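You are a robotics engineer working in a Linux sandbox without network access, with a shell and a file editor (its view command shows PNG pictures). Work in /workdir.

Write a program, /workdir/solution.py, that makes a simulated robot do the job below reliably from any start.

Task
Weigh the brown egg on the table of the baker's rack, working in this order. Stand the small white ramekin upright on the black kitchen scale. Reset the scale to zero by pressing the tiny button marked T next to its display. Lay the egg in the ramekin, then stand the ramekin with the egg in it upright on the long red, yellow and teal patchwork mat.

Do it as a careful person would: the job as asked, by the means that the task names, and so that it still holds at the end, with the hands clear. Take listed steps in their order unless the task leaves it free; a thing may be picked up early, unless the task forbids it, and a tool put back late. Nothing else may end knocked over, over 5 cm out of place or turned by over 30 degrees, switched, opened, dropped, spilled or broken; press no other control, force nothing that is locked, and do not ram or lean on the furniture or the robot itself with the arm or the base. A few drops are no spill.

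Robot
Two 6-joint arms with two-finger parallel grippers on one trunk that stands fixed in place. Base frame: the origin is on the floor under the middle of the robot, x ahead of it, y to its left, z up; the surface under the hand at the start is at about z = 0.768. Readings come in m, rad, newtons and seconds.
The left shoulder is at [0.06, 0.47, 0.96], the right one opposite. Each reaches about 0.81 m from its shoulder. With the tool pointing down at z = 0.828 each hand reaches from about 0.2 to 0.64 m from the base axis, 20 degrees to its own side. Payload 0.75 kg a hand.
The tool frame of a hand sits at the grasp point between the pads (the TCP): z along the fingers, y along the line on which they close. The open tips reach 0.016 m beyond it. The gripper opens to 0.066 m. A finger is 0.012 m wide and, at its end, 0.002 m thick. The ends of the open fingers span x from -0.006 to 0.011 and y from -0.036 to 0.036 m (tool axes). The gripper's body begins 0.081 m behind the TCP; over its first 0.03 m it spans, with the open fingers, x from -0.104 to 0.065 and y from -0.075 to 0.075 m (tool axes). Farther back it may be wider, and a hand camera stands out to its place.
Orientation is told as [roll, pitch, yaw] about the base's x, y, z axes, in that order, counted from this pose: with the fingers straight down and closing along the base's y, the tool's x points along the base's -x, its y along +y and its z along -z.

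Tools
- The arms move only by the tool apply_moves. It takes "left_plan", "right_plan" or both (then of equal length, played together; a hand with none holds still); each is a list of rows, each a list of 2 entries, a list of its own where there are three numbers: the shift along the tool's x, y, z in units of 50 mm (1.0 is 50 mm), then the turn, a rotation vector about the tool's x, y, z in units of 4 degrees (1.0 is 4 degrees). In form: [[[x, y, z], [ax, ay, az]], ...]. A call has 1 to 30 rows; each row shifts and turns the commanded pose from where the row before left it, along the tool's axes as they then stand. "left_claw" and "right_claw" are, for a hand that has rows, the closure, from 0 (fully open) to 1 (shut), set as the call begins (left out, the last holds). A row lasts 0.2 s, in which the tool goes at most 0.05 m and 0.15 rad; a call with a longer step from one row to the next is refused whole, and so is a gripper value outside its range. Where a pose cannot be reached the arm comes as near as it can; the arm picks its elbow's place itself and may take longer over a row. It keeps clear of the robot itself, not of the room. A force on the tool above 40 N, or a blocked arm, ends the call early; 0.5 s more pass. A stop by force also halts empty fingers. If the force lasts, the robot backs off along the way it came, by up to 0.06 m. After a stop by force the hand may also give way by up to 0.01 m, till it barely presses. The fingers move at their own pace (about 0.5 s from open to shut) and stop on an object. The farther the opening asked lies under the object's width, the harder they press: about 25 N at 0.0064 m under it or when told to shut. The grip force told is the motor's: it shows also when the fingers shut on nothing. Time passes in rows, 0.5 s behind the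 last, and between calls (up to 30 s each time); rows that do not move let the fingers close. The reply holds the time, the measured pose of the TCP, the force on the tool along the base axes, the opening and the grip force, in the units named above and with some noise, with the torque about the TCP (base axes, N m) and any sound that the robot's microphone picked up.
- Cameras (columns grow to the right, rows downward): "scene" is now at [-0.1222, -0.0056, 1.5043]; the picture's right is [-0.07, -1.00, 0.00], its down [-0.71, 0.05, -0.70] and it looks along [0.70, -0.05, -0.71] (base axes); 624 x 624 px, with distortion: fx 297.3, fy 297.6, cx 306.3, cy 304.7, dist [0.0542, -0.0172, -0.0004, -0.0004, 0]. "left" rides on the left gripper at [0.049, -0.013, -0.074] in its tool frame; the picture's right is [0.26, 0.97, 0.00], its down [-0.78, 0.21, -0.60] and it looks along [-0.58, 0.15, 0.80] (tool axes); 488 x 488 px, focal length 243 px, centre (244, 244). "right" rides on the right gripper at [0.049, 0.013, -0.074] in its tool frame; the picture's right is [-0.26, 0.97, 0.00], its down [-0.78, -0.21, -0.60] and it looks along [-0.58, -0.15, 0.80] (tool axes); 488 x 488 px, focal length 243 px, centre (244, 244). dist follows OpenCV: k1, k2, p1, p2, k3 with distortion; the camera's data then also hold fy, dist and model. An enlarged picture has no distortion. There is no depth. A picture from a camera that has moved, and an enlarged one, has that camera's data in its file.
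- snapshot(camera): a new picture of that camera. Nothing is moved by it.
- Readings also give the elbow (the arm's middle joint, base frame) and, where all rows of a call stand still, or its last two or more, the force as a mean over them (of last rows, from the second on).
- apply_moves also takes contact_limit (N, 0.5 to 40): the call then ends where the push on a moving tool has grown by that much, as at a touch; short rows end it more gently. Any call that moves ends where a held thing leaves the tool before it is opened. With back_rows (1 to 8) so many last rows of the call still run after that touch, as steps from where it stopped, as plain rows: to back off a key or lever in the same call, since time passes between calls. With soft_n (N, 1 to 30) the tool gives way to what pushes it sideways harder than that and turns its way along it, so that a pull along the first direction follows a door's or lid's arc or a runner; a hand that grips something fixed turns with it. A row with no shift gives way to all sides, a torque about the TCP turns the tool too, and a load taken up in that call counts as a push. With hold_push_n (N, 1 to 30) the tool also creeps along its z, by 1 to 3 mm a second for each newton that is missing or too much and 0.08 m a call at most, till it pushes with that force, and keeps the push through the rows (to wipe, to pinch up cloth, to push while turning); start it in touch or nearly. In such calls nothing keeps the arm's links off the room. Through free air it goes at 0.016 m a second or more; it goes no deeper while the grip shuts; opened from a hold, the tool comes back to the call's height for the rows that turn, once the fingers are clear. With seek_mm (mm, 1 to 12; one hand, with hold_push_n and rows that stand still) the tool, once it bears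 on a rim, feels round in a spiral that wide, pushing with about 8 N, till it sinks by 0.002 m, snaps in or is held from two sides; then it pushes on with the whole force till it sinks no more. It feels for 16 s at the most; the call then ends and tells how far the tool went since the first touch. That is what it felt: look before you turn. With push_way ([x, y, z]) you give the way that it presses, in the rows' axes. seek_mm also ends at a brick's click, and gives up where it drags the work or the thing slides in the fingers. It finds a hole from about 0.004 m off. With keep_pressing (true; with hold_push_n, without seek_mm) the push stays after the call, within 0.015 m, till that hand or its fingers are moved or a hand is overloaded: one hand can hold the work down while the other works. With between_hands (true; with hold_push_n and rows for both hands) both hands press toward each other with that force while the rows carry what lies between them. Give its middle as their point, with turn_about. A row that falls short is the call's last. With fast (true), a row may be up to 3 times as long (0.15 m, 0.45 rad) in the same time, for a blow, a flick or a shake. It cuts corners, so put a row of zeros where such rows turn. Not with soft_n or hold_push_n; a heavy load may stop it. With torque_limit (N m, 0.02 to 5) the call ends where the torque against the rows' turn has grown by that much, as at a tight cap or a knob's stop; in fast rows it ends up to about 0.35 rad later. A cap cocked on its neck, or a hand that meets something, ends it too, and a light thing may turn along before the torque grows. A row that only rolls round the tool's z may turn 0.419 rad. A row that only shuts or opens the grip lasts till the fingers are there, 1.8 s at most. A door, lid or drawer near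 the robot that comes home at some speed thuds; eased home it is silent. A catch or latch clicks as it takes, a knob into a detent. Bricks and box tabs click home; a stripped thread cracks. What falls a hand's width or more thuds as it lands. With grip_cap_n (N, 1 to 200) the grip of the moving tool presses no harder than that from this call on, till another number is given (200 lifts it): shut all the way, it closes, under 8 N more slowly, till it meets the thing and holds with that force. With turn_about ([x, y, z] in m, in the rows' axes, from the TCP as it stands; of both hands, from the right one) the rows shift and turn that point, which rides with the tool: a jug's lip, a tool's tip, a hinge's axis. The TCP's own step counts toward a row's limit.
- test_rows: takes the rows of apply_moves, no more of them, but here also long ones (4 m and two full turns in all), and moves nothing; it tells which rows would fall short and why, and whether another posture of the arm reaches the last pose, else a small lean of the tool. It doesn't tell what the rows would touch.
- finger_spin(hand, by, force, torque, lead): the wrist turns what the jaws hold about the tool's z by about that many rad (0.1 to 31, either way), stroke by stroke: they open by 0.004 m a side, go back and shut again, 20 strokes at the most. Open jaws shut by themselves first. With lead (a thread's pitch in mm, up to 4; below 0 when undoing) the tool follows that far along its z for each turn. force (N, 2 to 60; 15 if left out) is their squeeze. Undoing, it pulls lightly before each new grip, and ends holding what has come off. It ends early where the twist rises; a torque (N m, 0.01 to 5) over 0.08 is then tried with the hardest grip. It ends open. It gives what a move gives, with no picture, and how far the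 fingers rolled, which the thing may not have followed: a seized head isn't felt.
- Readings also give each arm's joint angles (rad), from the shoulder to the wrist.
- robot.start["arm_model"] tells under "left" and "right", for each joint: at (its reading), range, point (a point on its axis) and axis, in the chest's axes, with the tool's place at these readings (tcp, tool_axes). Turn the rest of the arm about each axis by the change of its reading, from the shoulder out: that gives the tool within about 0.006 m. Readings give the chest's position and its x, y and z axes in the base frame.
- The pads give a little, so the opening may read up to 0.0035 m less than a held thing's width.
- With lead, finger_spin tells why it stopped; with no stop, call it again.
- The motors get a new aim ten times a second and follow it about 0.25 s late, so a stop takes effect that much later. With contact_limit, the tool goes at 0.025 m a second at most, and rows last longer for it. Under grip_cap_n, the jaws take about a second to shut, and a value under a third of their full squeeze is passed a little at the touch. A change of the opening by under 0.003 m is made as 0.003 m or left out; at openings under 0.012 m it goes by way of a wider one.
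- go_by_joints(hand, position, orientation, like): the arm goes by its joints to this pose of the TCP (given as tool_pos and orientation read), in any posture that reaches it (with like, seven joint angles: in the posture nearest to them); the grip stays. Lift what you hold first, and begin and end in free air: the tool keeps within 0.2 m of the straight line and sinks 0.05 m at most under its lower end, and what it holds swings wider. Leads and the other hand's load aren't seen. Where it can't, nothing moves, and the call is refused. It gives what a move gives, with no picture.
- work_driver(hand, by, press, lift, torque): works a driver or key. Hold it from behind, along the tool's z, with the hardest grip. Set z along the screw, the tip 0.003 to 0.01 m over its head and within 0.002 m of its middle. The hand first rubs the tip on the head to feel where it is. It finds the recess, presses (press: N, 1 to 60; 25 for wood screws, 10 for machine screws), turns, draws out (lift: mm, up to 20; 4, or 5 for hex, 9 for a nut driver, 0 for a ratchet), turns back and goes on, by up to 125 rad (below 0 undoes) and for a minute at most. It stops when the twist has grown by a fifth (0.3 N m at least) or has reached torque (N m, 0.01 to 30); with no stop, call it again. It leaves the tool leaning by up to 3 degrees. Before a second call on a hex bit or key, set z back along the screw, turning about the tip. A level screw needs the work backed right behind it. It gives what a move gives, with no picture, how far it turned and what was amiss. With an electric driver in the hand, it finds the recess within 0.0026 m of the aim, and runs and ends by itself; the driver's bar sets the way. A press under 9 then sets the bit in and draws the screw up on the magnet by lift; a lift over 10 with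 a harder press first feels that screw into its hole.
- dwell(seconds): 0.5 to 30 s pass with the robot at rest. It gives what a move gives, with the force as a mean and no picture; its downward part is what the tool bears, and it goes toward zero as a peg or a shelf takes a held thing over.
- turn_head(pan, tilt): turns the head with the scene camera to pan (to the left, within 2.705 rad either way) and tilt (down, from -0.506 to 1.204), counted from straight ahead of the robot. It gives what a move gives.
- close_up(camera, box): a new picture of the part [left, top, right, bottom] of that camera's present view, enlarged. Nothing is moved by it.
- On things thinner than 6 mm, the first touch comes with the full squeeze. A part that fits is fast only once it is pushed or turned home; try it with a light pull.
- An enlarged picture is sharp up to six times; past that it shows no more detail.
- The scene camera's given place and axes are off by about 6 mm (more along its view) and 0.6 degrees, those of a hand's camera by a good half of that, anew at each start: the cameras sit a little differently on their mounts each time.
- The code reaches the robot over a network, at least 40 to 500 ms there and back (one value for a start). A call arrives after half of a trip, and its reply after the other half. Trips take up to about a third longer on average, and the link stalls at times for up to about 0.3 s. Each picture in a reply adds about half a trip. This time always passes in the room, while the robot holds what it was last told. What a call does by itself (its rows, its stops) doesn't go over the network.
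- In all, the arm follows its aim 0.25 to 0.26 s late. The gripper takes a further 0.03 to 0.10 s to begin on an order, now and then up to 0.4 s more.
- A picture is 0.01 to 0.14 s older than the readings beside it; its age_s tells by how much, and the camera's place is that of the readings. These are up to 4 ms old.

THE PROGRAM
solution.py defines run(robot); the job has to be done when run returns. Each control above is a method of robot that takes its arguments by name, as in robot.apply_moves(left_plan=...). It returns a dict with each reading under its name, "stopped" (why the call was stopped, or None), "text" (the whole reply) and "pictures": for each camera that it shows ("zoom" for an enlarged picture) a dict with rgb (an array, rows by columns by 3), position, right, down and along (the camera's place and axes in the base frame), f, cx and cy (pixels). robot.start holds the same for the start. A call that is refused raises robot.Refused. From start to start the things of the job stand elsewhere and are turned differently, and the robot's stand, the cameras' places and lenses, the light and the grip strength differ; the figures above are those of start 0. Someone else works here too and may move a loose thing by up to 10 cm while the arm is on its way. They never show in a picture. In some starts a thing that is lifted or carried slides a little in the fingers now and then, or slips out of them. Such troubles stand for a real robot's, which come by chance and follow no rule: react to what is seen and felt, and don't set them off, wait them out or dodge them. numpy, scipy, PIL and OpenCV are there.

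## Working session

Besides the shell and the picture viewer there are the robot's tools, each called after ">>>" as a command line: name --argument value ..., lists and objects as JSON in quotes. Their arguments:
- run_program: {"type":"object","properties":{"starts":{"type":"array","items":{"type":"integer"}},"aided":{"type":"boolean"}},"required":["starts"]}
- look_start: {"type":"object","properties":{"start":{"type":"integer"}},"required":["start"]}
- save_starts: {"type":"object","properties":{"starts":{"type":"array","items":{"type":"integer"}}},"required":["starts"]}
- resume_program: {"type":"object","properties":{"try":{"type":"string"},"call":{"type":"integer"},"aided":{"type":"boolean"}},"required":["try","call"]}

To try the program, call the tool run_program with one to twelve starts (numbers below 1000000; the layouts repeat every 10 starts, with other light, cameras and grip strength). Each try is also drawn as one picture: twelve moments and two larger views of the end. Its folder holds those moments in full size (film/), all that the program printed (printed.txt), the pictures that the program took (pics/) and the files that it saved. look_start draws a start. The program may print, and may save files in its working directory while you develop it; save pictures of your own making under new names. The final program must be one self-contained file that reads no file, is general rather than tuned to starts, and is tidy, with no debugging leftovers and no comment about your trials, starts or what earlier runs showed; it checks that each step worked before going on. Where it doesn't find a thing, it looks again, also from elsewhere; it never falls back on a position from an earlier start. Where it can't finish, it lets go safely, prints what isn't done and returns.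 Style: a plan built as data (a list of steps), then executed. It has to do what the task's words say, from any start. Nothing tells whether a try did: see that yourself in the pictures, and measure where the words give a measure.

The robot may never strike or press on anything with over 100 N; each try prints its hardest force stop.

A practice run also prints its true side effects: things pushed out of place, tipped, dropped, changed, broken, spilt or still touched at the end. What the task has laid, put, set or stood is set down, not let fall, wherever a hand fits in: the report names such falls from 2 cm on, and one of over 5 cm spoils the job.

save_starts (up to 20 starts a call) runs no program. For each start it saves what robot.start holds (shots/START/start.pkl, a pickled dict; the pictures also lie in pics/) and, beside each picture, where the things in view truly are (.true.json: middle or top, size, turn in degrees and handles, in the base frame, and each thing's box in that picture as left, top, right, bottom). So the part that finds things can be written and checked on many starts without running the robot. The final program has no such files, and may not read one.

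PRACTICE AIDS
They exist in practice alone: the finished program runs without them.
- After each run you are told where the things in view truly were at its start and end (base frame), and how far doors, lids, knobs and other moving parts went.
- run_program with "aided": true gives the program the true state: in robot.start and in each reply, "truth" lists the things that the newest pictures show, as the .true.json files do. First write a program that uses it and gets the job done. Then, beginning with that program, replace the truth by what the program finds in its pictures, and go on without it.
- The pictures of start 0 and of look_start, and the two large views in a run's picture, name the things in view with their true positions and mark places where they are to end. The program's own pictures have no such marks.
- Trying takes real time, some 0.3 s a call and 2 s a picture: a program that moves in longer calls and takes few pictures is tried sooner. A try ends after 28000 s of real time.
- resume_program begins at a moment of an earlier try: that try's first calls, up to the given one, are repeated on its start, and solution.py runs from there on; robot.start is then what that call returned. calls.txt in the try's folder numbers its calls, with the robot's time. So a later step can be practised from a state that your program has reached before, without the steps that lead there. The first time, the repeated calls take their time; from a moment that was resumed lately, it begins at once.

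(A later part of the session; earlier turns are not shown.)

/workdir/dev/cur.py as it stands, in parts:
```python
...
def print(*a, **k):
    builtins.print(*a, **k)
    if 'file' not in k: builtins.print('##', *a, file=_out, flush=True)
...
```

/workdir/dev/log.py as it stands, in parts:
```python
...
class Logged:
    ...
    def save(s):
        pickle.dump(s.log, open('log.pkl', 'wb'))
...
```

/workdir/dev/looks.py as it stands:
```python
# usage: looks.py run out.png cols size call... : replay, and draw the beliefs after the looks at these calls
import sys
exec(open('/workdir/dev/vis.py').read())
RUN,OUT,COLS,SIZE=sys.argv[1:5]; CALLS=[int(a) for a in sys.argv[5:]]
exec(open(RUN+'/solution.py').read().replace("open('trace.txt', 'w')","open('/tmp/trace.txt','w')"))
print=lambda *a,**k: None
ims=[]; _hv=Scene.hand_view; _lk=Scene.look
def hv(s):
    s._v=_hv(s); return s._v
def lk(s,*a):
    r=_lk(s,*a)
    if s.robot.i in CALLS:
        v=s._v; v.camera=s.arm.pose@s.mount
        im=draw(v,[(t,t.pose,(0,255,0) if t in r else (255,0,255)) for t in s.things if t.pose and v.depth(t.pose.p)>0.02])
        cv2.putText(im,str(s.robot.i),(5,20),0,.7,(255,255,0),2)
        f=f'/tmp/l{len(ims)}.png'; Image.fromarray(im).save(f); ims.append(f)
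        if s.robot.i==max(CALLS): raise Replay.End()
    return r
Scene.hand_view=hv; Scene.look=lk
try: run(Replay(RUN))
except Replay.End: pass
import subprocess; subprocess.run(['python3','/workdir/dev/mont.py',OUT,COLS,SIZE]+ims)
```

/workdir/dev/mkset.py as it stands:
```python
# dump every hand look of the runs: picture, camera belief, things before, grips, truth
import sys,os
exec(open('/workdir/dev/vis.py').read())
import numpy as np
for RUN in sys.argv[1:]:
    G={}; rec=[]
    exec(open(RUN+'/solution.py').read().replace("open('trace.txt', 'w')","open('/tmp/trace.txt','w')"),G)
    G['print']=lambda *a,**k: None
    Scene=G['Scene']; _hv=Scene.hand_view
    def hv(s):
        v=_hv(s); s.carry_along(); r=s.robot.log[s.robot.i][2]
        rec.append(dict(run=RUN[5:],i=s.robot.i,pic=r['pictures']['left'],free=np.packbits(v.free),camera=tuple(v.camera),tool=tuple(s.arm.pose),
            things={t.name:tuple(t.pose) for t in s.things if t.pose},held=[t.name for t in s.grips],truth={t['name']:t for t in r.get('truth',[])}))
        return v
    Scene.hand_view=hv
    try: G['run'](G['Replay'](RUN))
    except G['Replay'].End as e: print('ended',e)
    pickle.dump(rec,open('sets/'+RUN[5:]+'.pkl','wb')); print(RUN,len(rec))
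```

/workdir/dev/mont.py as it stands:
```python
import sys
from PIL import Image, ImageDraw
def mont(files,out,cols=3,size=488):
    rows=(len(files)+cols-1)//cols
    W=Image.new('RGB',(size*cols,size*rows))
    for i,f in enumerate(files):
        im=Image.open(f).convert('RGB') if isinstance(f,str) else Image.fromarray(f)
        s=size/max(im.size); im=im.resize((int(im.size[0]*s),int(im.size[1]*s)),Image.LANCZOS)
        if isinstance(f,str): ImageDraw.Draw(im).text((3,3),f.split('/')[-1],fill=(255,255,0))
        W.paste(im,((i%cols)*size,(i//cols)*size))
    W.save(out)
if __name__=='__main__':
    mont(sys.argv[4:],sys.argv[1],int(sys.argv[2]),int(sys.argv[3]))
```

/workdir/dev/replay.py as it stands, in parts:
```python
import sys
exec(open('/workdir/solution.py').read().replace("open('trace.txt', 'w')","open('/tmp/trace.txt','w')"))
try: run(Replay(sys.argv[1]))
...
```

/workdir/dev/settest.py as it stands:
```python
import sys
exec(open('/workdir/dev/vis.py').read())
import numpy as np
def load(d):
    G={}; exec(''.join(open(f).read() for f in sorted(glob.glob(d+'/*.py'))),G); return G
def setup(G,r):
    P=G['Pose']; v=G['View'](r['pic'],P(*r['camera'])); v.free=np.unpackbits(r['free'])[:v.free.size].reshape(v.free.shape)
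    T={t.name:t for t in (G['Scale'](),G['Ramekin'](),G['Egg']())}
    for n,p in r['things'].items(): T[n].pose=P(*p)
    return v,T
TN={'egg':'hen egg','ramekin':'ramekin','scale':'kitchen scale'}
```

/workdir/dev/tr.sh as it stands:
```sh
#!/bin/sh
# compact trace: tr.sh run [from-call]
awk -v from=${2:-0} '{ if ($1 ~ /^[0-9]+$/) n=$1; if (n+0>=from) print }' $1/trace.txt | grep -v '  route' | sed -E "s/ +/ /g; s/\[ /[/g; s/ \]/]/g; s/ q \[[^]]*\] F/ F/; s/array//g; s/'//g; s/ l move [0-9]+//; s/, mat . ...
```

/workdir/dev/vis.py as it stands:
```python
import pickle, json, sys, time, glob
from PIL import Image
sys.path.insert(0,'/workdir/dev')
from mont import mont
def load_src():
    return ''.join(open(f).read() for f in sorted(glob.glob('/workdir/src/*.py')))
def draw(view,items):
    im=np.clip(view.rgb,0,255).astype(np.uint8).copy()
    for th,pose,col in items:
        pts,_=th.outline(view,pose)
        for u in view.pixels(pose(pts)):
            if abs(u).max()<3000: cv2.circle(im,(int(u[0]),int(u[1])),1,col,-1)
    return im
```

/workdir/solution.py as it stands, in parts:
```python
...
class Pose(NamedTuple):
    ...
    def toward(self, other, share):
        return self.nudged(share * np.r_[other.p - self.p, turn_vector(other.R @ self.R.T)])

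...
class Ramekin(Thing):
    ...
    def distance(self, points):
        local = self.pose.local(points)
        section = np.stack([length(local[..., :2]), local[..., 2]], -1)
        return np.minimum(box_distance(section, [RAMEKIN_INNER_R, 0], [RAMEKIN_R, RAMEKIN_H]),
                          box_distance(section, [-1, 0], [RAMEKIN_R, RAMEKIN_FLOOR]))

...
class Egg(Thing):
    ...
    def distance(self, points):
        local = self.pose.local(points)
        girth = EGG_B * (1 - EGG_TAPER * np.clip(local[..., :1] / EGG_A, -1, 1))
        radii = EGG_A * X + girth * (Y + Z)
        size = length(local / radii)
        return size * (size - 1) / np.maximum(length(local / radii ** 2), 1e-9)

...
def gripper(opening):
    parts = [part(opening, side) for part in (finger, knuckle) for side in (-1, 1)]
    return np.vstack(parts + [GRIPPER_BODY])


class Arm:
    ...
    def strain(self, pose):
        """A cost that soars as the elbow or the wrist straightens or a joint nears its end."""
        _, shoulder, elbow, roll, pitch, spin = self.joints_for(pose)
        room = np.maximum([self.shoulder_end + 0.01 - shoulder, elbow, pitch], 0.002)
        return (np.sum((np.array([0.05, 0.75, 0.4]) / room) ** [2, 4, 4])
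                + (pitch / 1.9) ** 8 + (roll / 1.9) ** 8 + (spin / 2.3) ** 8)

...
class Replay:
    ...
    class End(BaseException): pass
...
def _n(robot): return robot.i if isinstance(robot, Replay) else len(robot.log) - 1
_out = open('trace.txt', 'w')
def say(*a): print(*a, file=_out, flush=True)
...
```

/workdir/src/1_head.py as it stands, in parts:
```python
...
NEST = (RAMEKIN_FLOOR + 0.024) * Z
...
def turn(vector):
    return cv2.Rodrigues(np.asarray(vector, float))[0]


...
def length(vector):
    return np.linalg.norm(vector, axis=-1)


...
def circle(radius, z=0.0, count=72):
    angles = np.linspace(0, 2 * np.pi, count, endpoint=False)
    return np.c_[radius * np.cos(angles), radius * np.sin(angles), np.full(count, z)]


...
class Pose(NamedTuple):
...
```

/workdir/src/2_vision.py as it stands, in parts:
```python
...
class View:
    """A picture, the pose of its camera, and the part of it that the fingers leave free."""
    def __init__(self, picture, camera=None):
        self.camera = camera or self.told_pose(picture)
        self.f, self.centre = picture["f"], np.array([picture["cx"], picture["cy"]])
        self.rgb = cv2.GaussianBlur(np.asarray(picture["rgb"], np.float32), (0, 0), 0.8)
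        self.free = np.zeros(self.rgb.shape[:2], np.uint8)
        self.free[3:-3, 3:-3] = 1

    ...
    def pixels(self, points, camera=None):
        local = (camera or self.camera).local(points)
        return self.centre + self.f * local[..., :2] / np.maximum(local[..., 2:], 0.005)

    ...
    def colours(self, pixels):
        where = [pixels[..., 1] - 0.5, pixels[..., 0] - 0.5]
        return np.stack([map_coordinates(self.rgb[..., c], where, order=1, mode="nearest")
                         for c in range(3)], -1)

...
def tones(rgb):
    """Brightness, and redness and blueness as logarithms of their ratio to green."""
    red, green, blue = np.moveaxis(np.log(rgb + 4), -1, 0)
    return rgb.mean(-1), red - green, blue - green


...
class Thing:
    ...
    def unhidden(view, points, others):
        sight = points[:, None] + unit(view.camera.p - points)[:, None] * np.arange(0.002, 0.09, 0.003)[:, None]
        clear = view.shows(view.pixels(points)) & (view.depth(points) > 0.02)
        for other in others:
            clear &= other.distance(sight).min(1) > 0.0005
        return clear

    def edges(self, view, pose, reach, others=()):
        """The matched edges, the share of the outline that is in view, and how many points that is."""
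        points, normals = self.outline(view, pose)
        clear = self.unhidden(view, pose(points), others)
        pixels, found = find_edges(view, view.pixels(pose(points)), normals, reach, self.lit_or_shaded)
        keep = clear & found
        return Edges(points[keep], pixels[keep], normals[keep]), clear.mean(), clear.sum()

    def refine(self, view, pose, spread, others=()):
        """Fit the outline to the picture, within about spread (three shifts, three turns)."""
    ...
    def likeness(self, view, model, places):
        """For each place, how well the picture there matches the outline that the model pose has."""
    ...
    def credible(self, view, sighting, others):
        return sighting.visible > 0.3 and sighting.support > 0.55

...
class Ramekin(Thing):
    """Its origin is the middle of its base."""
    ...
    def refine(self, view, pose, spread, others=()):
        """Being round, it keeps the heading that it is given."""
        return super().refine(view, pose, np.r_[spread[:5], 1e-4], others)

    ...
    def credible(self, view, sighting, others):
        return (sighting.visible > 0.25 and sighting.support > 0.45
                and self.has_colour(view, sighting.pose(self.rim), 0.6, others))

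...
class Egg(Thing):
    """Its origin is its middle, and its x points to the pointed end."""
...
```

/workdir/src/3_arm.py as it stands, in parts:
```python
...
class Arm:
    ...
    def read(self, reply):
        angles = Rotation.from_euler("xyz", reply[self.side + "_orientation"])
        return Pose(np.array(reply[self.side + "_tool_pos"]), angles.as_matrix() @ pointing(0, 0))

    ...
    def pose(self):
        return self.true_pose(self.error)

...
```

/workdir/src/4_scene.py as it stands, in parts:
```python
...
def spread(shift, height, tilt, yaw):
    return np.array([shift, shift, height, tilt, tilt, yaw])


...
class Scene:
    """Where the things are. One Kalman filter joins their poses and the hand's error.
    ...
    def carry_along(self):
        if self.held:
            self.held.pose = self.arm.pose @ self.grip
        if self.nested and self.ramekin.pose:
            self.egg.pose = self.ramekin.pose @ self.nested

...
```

```bash
cd /workdir; dev/tr.sh runs/013_start46 0 190 | head -16; echo; dev/tr.sh runs/013_start45 62 190 | head -32; echo; dev/tr.sh runs/013_start43 92 190 | head -60
```

```text
1 r move 10 [250. -420. 1020.] miss [2.2 -0.8 2.8] F [-1.8, -1.4, 1.2] w 0.0659
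3 [225. 100. 990.] miss [1.3 0.2 -0.7] F [0.2, -1.1, -2.6] w 0.0659
4 calibrate True [-3.2 2.7 1.3]
5 [250. 330. 990.] miss [0.3 0. -0.1] F [-2.8, -0.2, 0.4] w 0.0659
 filled False 0.0
10 survey 1.9s [scale [379.1 150.2 788.] y-0 t0, ramekin [374. 1.4 770.] y0 t0, egg [644.2 -1.6 791.2] y-148 t0
## Next: stand the ramekin on the scale
 choose 0.4s az -66 tilt 10 q [-1.03, 0.99, 1.03, -0.03, 0.95, 0.14]
11 [341.1 -3.5 877.3] miss [0.5 -0.6 -0.3] F [7.9, -10.7, 1.2] w 0.0659
12 look 0.1s [] e [0. 0. 0. 0. 0. 0.] [0. 0. 0.] 
## Trouble: the ramekin isnt where it was
13 [250. 330. 990.] miss [0.2 1.1 0.6] F [-3.5, 4.2, -0.7] w 0.0659
 filled False 0.001
17 survey 0.2s [scale [379.1 150.2 788.] y-0 t0, ramekin [374. 1.4 770.] y0 t0, egg [644.2 -1.6 791.2] y-148 t0
## Next: stand the ramekin on the scale
 choose 0.5s az -66 tilt 10 q [-1.03, 0.99, 1.03, -0.03, 0.95, 0.14]

62 [250. 330. 990.] miss [1.2 1.5 1.2] F [-5.8, 5.2, -2.4] w 0.049
 filled True 0.149
65 survey 1.3s [scale [339.5 159.1 788.] y1 t0, ramekin [449.6 161.5 788.] y-0 t0, egg [449.6 161.5 820.] y-25 t44
66 zero? False
## Next: stand the ramekin with the egg on the mat
 choose 1.1s az -78 tilt 30 q [-0.47, 0.72, 1.52, -0.69, 0.67, 1.37]
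## Trouble: there is no free way
67 [250. 330. 990.] miss [1.5 0.9 -3.] F [1.6, -2.7, -3.4] w 0.049
 filled True 0.148
71 survey 1.5s [scale [339.5 159.1 788.] y1 t0, ramekin [449.6 161.5 788.] y-0 t0, egg [449.6 161.5 820.] y-25 t44
## Next: stand the ramekin with the egg on the mat
 choose 1.1s az -78 tilt 30 q [-0.47, 0.72, 1.52, -0.69, 0.67, 1.37]
## Trouble: there is no free way
72 [250. 330. 990.] miss [0.8 -0.3 -0.3] F [0.9, -0.3, 3.1] w 0.049
 filled True 0.148
76 survey 1.2s [scale [339.5 159.1 788.] y1 t0, ramekin [449.6 161.5 788.] y-0 t0, egg [449.6 161.5 820.] y-25 t44
## Next: stand the ramekin with the egg on the mat
 choose 1.7s az -78 tilt 30 q [-0.47, 0.72, 1.52, -0.69, 0.67, 1.37]
## Trouble: there is no free way
77 [250. 330. 990.] miss [0.6 0.1 -0.1] F [2.8, -4.2, 3.9] w 0.049
 filled True 0.149
81 survey 1.4s [scale [339.5 159.1 788.] y1 t0, ramekin [449.6 161.5 788.] y-0 t0, egg [449.6 161.5 820.] y-25 t44
## Next: stand the ramekin with the egg on the mat
 choose 1.5s az -78 tilt 30 q [-0.47, 0.72, 1.52, -0.69, 0.67, 1.37]
## Trouble: there is no free way
82 [250. 330. 990.] miss [0.3 -0. -0.3] F [-0.2, 1.0, 2.1] w 0.049
 filled True 0.149
86 survey 1.7s [scale [339.5 159.1 788.] y1 t0, ramekin [449.6 161.5 788.] y-0 t0, egg [449.6 161.5 820.] y-25 t44
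## Next: stand the ramekin with the egg on the mat
 choose 1.7s az -78 tilt 30 q [-0.47, 0.72, 1.52, -0.69, 0.67, 1.37]
## Trouble: there is no free way
87 [250. 330. 990.] miss [0.1 0.2 -0.3] F [0.7, 1.2, 2.1] w 0.049

92 look 0.1s [ramekin [498.4 212.7 800.4] y-0 t0] e [0. 0.1 0.5 1.4 0.6 3.1] [9.2 -5.8 -0.1] (([14.9, -30. , 40.]), np.float64(27.3))
93 [452.9 -35.2 831.7] miss [0.8 -0.5 3.5] F [7.5, -9.8, -0.6] w 0.0094
94 look 0.0s [ramekin [437.1 -61. 792.1] y21 t0] e [0. 0.1 0.5 1.4 0.6 3.1] [9.2 -5.8 -0.1] (([14.8, -30.1, 40.5]), np.float64(27.7))
95 [452.8 -35. 826.1] miss [0.5 0.5 -0.2] F [4.0, -5.5, -2.1] w 0.0094
96 [452.8 -35. 814.1] miss [0.4 0.1 4.8] F [-9.1, 12.1, -1.5] w 0.0094
97 [454.4 -33.3 818.8] miss [-1. -1.3 -0.4] F [1.7, -2.5, -2.4] w 0.0162
98 [454.4 -33.3 848.8] miss [-0.8 -0.7 -0.6] F [1.8, -3.4, -1.3] w 0.0162
100 [250. 330. 990.] miss [0.7 0.3 -1.] F [1.6, 0.2, 1.3] w 0.0162
 filled False -0.022
103 survey 2.3s [scale [389.7 207.6 787.9] y1 t0, ramekin [681. 523.4 778.8] y-0 t14, egg [443.2 -60.2 796.2] y67 t0
## Next: lay the egg in the ramekin
 choose 1.1s az -90 tilt 60 q [-0.75, 1.13, 1.11, -1.56, 0.69, 1.97]
104 [443.6 -7.9 848.7] miss [0.2 1.4 0.1] F [-3.6, 3.3, -1.3] w 0.0659
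105 look 0.2s [] e [0. 0.1 0.5 1.4 0.6 3.1] [9.2 -5.8 -0.1] 
## Trouble: the egg isnt where it was
106 [250. 330. 990.] miss [0.5 0.6 -0.7] F [-2.2, -0.5, 2.5] w 0.0659
 filled False -0.028
110 survey 1.7s [scale [389.7 207.6 787.9] y1 t0, ramekin [681.2 522.9 780.5] y-1 t17, egg [443.2 -60.1 796.2] y68 t0
## Next: lay the egg in the ramekin
 choose 0.6s az -90 tilt 60 q [-0.75, 1.13, 1.11, -1.57, 0.68, 1.98]
111 [443.1 -7.8 848.7] miss [1. 1.4 -0.4] F [1.7, 0.5, -0.7] w 0.0659
112 look 0.2s [] e [0. 0.1 0.5 1.4 0.6 3.1] [9.2 -5.8 -0.1] 
## Trouble: the egg isnt where it was
113 [250. 330. 990.] miss [0.2 -0.5 0.7] F [-2.0, 1.7, 0.7] w 0.0659
 filled False -0.022
117 survey 1.6s [scale [389.7 207.6 787.9] y1 t0, ramekin [682.1 526. 779.7] y-0 t16, egg [443.3 -60.2 796.2] y67 t0
## Next: lay the egg in the ramekin
 choose 0.6s az -90 tilt 60 q [-0.75, 1.13, 1.11, -1.56, 0.68, 1.97]
118 [443.5 -7.9 848.7] miss [0.3 0.6 -0.5] F [8.5, -5.6, -3.6] w 0.0659
119 look 0.2s [] e [0. 0.1 0.5 1.4 0.6 3.1] [9.2 -5.8 -0.1] 
## Trouble: the egg isnt where it was
120 [250. 330. 990.] miss [0.6 -1.1 -0.2] F [-1.3, -0.9, 2.0] w 0.0659
125 survey 2.8s [scale [389.7 207.6 787.9] y1 t0, ramekin none, egg [443.2 -60.2 796.2] y67 t0
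 filled True 0.142
131 survey 2.0s [scale [390. 210.7 788.] y0 t0, ramekin [434.4 -60.4 775.] y0 t0, egg [434.4 -60.4 807.] y0 t90
## All steps are done.
```

```bash
cd /workdir; python3 dev/looks.py runs/013_start46 /tmp/m.png 1 600 12; grep -h filled runs/013*/trace.txt | sort | uniq -c | sort -k4 -n | awk '{printf "%s ", $4}'
```

```text
-0.028 -0.022 -0.001 0.0 0.001 0.003 0.005 0.007 0.008 0.009 0.01 0.017 0.142 0.148 0.149 0.15 0.158 0.174 0.175 0.186 0.192 
```

View /tmp/m.png

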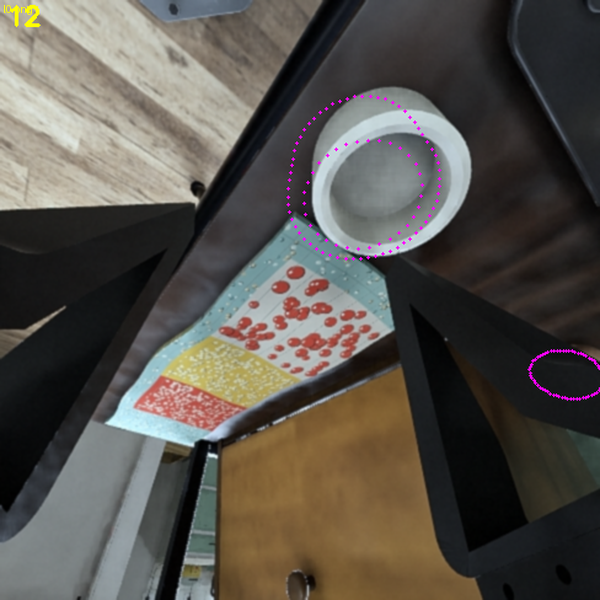

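```bash
cd /workdir; cat > t.py <<'E'
exec(open('/workdir/dev/vis.py').read()); exec(load_src())
np.set_printoptions(suppress=True,linewidth=200,precision=3)
import os
for run in sorted(glob.glob('runs/01[123]*')):
    L=pickle.load(open(run+'/log.pkl','rb'))
    out=[]
    for i in (4,12):
        p=list(L[i][2]['pictures'].values())[0]; v=View(p); b,r,bl=tones(v.rgb)
        if i==12:
            m=(b>np.percentile(b,97))&(b<250); out.append(('bright',np.median(b[m]).round(),np.median(r[m]).round(3),np.median(bl[m]).round(3)))
            reg=v.rgb[330:480,330:380].reshape(-1,3)
        else:
            m=b<np.percentile(b,25); out.append(('dark',v.rgb[m].mean(0)))
    print(run,out)
L=pickle.load(open('runs/013_start46/log.pkl','rb')); v=View(L[12][2]['pictures']['left'])
for u in [(320,100),(375,135),(262,160),(310,85),(310,150)]: print(v.rgb[u[1],u[0]],np.array(tones(v.rgb[u[1],u[0]])))
print(L[12][2]['pictures']['left'].keys())
E
python3 t.py | sed 's/np.float32//g'
```

```text
Traceback (most recent call last):
  File "/workdir/t.py", line 8, in <module>
    p=list(L[i][2]['pictures'].values())[0]; v=View(p); b,r,bl=tones(v.rgb)
      ~~~~~~~~~~~~~~~~~~~~~~~~~~~~~~~~~~^^^
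IndexError: list index out of range
```

```bash
cd /workdir; cat > t.py <<'E'
exec(open('/workdir/dev/vis.py').read()); exec(load_src())
np.set_printoptions(suppress=True,linewidth=200,precision=3)
L=pickle.load(open('runs/013_start46/log.pkl','rb')); v=View(L[12][2]['pictures']['left'])
for u in [(320,100),(375,135),(262,160),(310,85),(310,150)]: print(v.rgb[u[1],u[0]],np.array(tones(v.rgb[u[1],u[0]])))
# cast of every camera: colour of the fingers in the start pictures, and mean colour of the whole picture
rows=[]
for s in range(40):
    st=pickle.load(open(f'shots/{s}/start.pkl','rb')); row=[]
    for c in ('left','right'):
        rgb=np.asarray(st['pictures'][c]['rgb'],float); f=np.vstack([rgb[300:400,385:420].reshape(-1,3)])
        row+=[f.mean(0)]
    rows.append(row)
    if s<6: print(s,row)
E
python3 t.py; python3 dev/mont.py /tmp/m.png 4 300 shots/{6,16,26,36}/pics/000_left.png shots/{6,16,26,36}/pics/000_scene.png
```

```text
[196.531 211.047 215.127] [207.568  -0.07    0.019]
[186.261 200.113 205.31 ] [197.228  -0.07    0.025]
[183.9   196.902 200.403] [193.735  -0.067   0.017]
[142.664 152.098 149.194] [147.985  -0.062  -0.019]
[134.048 142.483 142.422] [139.651  -0.059  -0.   ]
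0 [array([66.416, 62.781, 57.817]), array([75.424, 58.666, 45.014])]
1 [array([57.057, 55.734, 52.807]), array([111.83 , 100.541,  89.343])]
2 [array([51.005, 47.668, 43.223]), array([79.543, 83.561, 75.955])]
3 [array([43.088, 41.521, 34.491]), array([54.35 , 56.729, 49.841])]
4 [array([33.634, 33.167, 29.574]), array([59.781, 58.451, 53.713])]
5 [array([38.497, 37.159, 33.11 ]), array([79.8  , 83.1  , 73.744])]
```

View /tmp/m.png

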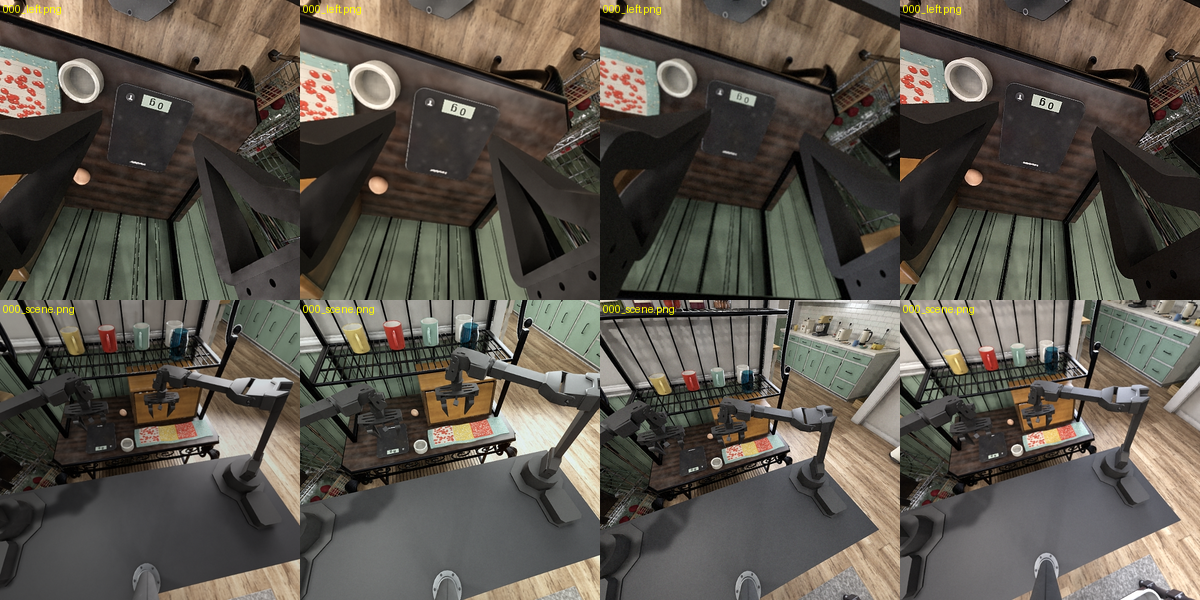

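```bash
cd /workdir; sed -i "s/held=\[t.name for t in s.grips\]/held=[s.held.name] if s.held else [],nested=bool(s.nested)/" dev/mkset.py; python3 - <<'E'
s=open('dev/mkset.py').read()
s=s.replace("""    def hv(s):
        v=_hv(s); s.carry_along(); r=s.robot.log[s.robot.i][2]
""","""    _lk=Scene.look
    def lk(s,*a):
        seen=_lk(s,*a); rec[-1].update(seen=[t.name for t in seen],after={t.name:tuple(t.pose) for t in s.things if t.pose},camera_after=tuple(s.arm.pose@s.mount)); return seen
    Scene.look=lk
    def hv(s):
        v=_hv(s); s.carry_along(); r=s.robot.log[s.robot.i][2]
""")
open('dev/mkset.py','w').write(s)
E
(python3 dev/mkset.py runs/012_start4 runs/013_start41 runs/013_start43 runs/013_start45 & python3 dev/mkset.py  runs/013_start49 runs/012_start6 runs/013_start46 runs/012_start9; wait) 2>&1 | tail -12
cat > t.py <<'E'
exec(open('/workdir/dev/settest.py').read())
np.set_printoptions(suppress=True,linewidth=200,precision=2)
G=load('src'); tones=G['tones']; P=G['Pose']
for f in sorted(glob.glob('sets/01[23]*.pkl')):
    out={}
    for r in pickle.load(open(f,'rb')):
        if 'seen' not in r: continue
        v,T=setup(G,r); v.camera=P(*r['camera_after'])
        for n,p in r['after'].items(): T[n].pose=P(*p)
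        m=np.array(tones(v.rgb.reshape(-1,3).mean(0)))
        fing=np.array(tones(np.median(v.rgb[(v.free==0)],0)))
        for n in r['seen']:
            t=T[n]; pts={'ramekin':G['Ramekin'].rim,'egg':G['Egg'].hull[::7]*.5,'scale':G['rectangle'](G['DISPLAY_HALF']*.8)}[n]
            pts=t.pose(pts); pts=pts[t.unhidden(v,pts,[])]
            if len(pts): out.setdefault(n,[]).append(np.r_[np.median(np.array(tones(v.colours(v.pixels(pts)))),1),m[1:],fing[1:]])
    for n,a in out.items():
        a=np.array(a); print(f[5:-4],n,len(a),'bri',a[:,0].min().round(),a[:,0].max().round(),'red',a[:,1],'blue',np.r_[a[:,2].min(),a[:,2].max()], 'fing',a[:,5] if n=='ramekin' else '')
E
python3 t.py
```

```text
runs/012_start4 21
runs/013_start41 17
runs/013_start43 23
runs/013_start45 13
runs/013_start49 21
runs/012_start6 15
runs/013_start46 13
runs/012_start9 38
012_start4 ramekin 12 bri 131.0 205.0 red [0.03 0.04 0.03 0.03 0.03 0.05 0.05 0.05 0.04 0.05 0.05 0.05] blue [-0.06 -0.03] fing [0.13 0.17 0.11 0.08 0.11 0.11 0.11 0.1  0.11 0.09 0.09 0.09]
012_start4 scale 2 bri 188.0 192.0 red [-0.05 -0.05] blue [-0.06 -0.06] fing 
012_start4 egg 13 bri 63.0 180.0 red [0.24 0.25 0.28 0.31 0.32 0.32 0.2  0.21 0.22 0.23 0.26 0.26 0.27] blue [-0.24 -0.15] fing 
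012_start6 ramekin 3 bri 196.0 209.0 red [0.04 0.04 0.04] blue [-0.06 -0.06] fing [0.14 0.17 0.09]
012_start9 ramekin 8 bri 198.0 244.0 red [0.06 0.07 0.07 0.07 0.02 0.07 0.07 0.04] blue [-0.09 -0.08] fing [0.14 0.15 0.11 0.1  0.13 0.15 0.15 0.12]
012_start9 scale 2 bri 212.0 218.0 red [-0. -0.] blue [-0.1  -0.09] fing 
012_start9 egg 11 bri 64.0 208.0 red [0.27 0.26 0.3  0.32 0.27 0.32 0.34 0.36 0.25 0.25 0.21] blue [-0.32 -0.21] fing 
013_start41 ramekin 12 bri 179.0 254.0 red [0.   0.04 0.05 0.05 0.   0.05 0.05 0.03 0.04 0.04 0.04 0.04] blue [-0.03 -0.01] fing [0.08 0.12 0.08 0.07 0.08 0.1  0.1  0.09 0.06 0.07 0.09 0.09]
013_start41 scale 2 bri 225.0 225.0 red [-0.03 -0.03] blue [-0.04 -0.04] fing 
013_start41 egg 9 bri 120.0 209.0 red [0.21 0.23 0.24 0.26 0.27 0.28 0.24 0.24 0.24] blue [-0.16 -0.14] fing 
013_start43 ramekin 15 bri 169.0 253.0 red [-0.03 -0.01 -0.02 -0.   -0.01 -0.   -0.01 -0.03  0.08  0.01  0.    0.    0.01  0.01 -0.  ] blue [-0.08 -0.  ] fing [0.09 0.09 0.07 0.1  0.09 0.04 0.06 0.05 0.07 0.07 0.07 0.05 0.06 0.07 0.06]
013_start43 scale 2 bri 209.0 224.0 red [-0.07 -0.07] blue [-0.04 -0.03] fing 
013_start43 egg 9 bri 109.0 206.0 red [0.15 0.16 0.2  0.24 0.26 0.29 0.17 0.17 0.17] blue [-0.24 -0.15] fing 
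013_start45 ramekin 8 bri 197.0 250.0 red [0.   0.04 0.04 0.01 0.02 0.2  0.03 0.04] blue [-0.2  -0.04] fing [0.15 0.2  0.09 0.09 0.09 0.12 0.12 0.11]
013_start45 scale 2 bri 221.0 239.0 red [-0.02 -0.02] blue [-0.09 -0.08] fing 
013_start45 egg 9 bri 104.0 210.0 red [0.22 0.2  0.26 0.29 0.32 0.32 0.23 0.23 0.23] blue [-0.27 -0.21] fing 
013_start49 ramekin 12 bri 156.0 246.0 red [0.03 0.04 0.03 0.04 0.02 0.05 0.05 0.05 0.04 0.05 0.05 0.05] blue [-0.08 -0.05] fing [0.12 0.11 0.08 0.08 0.09 0.1  0.1  0.09 0.08 0.11 0.07 0.09]
013_start49 scale 2 bri 187.0 208.0 red [-0.04 -0.04] blue [-0.08 -0.07] fing 
013_start49 egg 12 bri 64.0 187.0 red [0.24 0.24 0.27 0.29 0.3  0.25 0.31 0.32 0.34 0.24 0.24 0.24] blue [-0.27 -0.2 ] fing 
```

```bash
cd /workdir; cat > t.py <<'E'
exec(open('/workdir/dev/vis.py').read()); exec(load_src())
np.set_printoptions(suppress=True,linewidth=200,precision=3)
def cast(rgb):
    rgb=cv2.blur(np.asarray(rgb,np.float32),(5,5))[::3,::3].reshape(-1,3); b,r,bl=tones(rgb); t=np.c_[r,bl][(b>40)&(b<220)]
    c=np.zeros(2)
    for w in (.2,.1,.05): c=np.median(t[length(t-c)<w],0)
    return c
rows=[]
for s in range(40):
    st=pickle.load(open(f'shots/{s}/start.pkl','rb')); p=st['pictures']['scene']
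    T={t['name']:t for t in json.load(open(f'/workdir/shots/{s}/pics/000_scene.true.json'))['things']}
    if 'ramekin' not in T: continue
    l,t,r,b=[int(a) for a in T['ramekin']['box']]; a=cv2.blur(np.asarray(p['rgb'],np.float32),(3,3))[t:b,l:r].reshape(-1,3); br=a.mean(1); a=a[(br>np.percentile(br,50))&(br<240)]
    rows.append(np.r_[np.median(np.array(tones(a))[1:],1),cast(p['rgb'])])
rows=np.array(rows); print('ram',rows[:,:2].mean(0),rows[:,:2].std(0),rows[:,:2].min(0),rows[:,:2].max(0)); d=rows[:,:2]-rows[:,2:]; print('cast',rows[:,2:].mean(0),rows[:,2:].std(0),rows[:,2:].min(0),rows[:,2:].max(0)); print('diff',d.mean(0),d.std(0),d.min(0),d.max(0))
ims=[]
for run in sorted(glob.glob('runs/01[23]*')):
    L=pickle.load(open(run+'/log.pkl','rb')); print(run,cast(L[4][2]['pictures']['zoom']['rgb']),cast(L[7][2]['pictures']['scene']['rgb']))
    fn=f'/tmp/f{len(ims)}.png'; Image.fromarray(np.asarray(L[4][2]['pictures']['zoom']['rgb'],np.uint8)).save(fn); ims.append(fn)
import subprocess; subprocess.run(['python3','/workdir/dev/mont.py','/tmp/m.png','4','220']+ims)
E
python3 t.py
```

```text
ram [ 0.032 -0.048] [0.018 0.026] [-0.004 -0.099] [0.068 0.014]
cast [0.017 0.016] [0.022 0.034] [-0.018 -0.042] [0.062 0.103]
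diff [ 0.015 -0.063] [0.008 0.016] [-0.005 -0.092] [ 0.039 -0.008]
runs/012_start4 [0.019 0.035] [ 0.036 -0.008]
runs/012_start6 [0.024 0.011] [0.008 0.011]
runs/012_start9 [ 0.043 -0.01 ] [0.001 0.016]
runs/013_start41 [0.01  0.072] [-0.034  0.104]
runs/013_start43 [-0.009  0.04 ] [ 0.072 -0.011]
runs/013_start45 [ 0.034 -0.032] [ 0.022 -0.01 ]
runs/013_start46 [-0.101  0.097] [-0.005  0.043]
runs/013_start49 [0.017 0.003] [-0.013  0.022]
```

View /tmp/m.png

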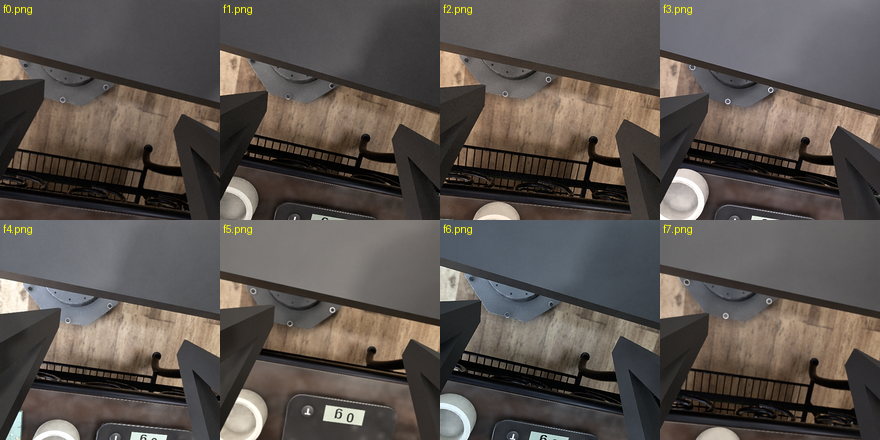

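```bash
cd /workdir; cat > t.py <<'E'
exec(open('/workdir/dev/vis.py').read()); exec(load_src())
np.set_printoptions(suppress=True,linewidth=200,precision=3)
L=pickle.load(open('runs/013_start43/log.pkl','rb'))
r=Ramekin(); r.pose=Pose(np.array([.437,-.061,.775])); e=Egg(); e.pose=Pose(r.pose(NEST),turn(.3*Z)@turn(.7*Y))
ims=[]
for i in (102,103):
    v=View(L[i][2]['pictures']['zoom'])
    if i==102:
        for oth in ((),(e,)):
            s=r.refine(v,r.pose,spread(.006,.006,.01,.1),oth); print(s.pose.p,s.visible,s.support,r.credible(v,s,oth))
        print(r.likeness(v,r.pose,s.pose.p[None]))
        im=draw(v,[(r,s.pose,(0,255,0))]); ed,_,_=r.edges(v,s.pose,3.4,(e,))
        for u in ed.pixels: cv2.circle(im,(int(u[0]),int(u[1])),1,(255,0,255),-1)
        c=v.pixels(r.pose.p).astype(int); x0=min(c[0]-70,624-140); Image.fromarray(im[c[1]-80:c[1]+60,x0:x0+140]).save('/tmp/a.png'); print(c)
        Image.fromarray(v.rgb.astype(np.uint8)).save('/tmp/b.png')
E
python3 t.py; python3 dev/mont.py /tmp/m.png 2 600 /tmp/a.png /tmp/b.png; sed -n 98,106p runs/013_start43/calls.txt
```

```text
[ 0.43  -0.06   0.779] 1.0 0.6835817315918719 True
[ 0.431 -0.06   0.779] 0.9479166666666666 0.6680374206183334 True
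[0.581]
[461 351]
98 181.2 s apply_moves
99 188.1 s apply_moves
100 189.4 s apply_moves
101 189.5 s close_up
102 189.7 s close_up
103 190.3 s close_up
104 200.2 s apply_moves
105 200.4 s snapshot
106 207.2 s apply_moves
```

View /tmp/m.png

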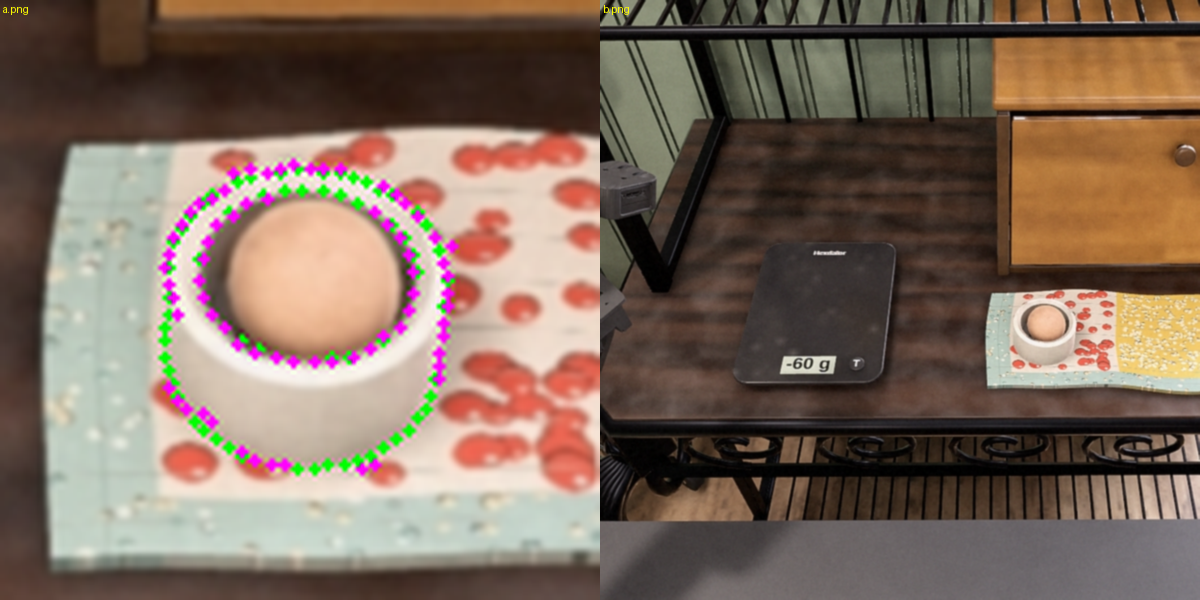

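```bash
cd /workdir; cat > t.py <<'E'
exec(open('/workdir/dev/vis.py').read())
exec(open('runs/013_start45/solution.py').read().replace("open('trace.txt', 'w')","open('/tmp/trace.txt','w')"))
np.set_printoptions(suppress=True,linewidth=200,precision=3)
_r=Scene.route
def route(s,goal,berth):
    try: return _r(s,goal,berth)
    except Trouble:
        print('goal',goal.p,s.arm.strain(goal),s.rack.pose.p)
        pts=goal(gripper(s.arm.opening)); d=s.rack.distance(pts); print(d.min(),pts[d.argmin()],gripper(s.arm.opening)[d.argmin()])
        for k in np.linspace(0,1,9):
            p=s.arm.pose.toward(goal,k); pts=p(gripper(s.arm.opening)); d=s.rack.distance(pts); print(round(k,2),round(s.arm.strain(p),1),round(d.min(),3),pts[d.argmin()],gripper(s.arm.opening)[d.argmin()])
        raise Replay.End()
Scene.route=route
try: run(Replay('runs/013_start45'))
except Replay.End: pass
E
python3 t.py
```

```text
Next: stand the ramekin on the scale
Next: reset the scale to zero
Next: lay the egg in the ramekin
Next: stand the ramekin with the egg on the mat
goal [0.475 0.198 0.896] 0.1302407631058961 [ 0.489 -0.057  0.77 ]
-0.003173646539116115 [0.492 0.288 1.113] [-0.035  0.035 -0.23 ]
0.0 0.1 0.116 [0.352 0.298 1.131] [-0.104  0.022 -0.14 ]
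0.12 0.1 0.109 [0.345 0.362 1.06 ] [-0.03   0.075 -0.081]
0.25 0.1 0.081 [0.374 0.343 1.048] [-0.03   0.075 -0.081]
0.38 0.1 0.058 [0.403 0.324 1.037] [-0.03   0.075 -0.081]
0.5 0.1 0.048 [0.429 0.312 1.053] [-0.03   0.075 -0.11 ]
0.62 0.1 0.027 [0.429 0.343 1.022] [ 0.03   0.075 -0.11 ]
0.75 0.1 0.025 [0.463 0.327 1.007] [ 0.03   0.075 -0.11 ]
0.88 0.1 0.01 [0.444 0.354 1.098] [ 0.035  0.035 -0.23 ]
1.0 0.1 -0.003 [0.492 0.288 1.113] [-0.035  0.035 -0.23 ]
```

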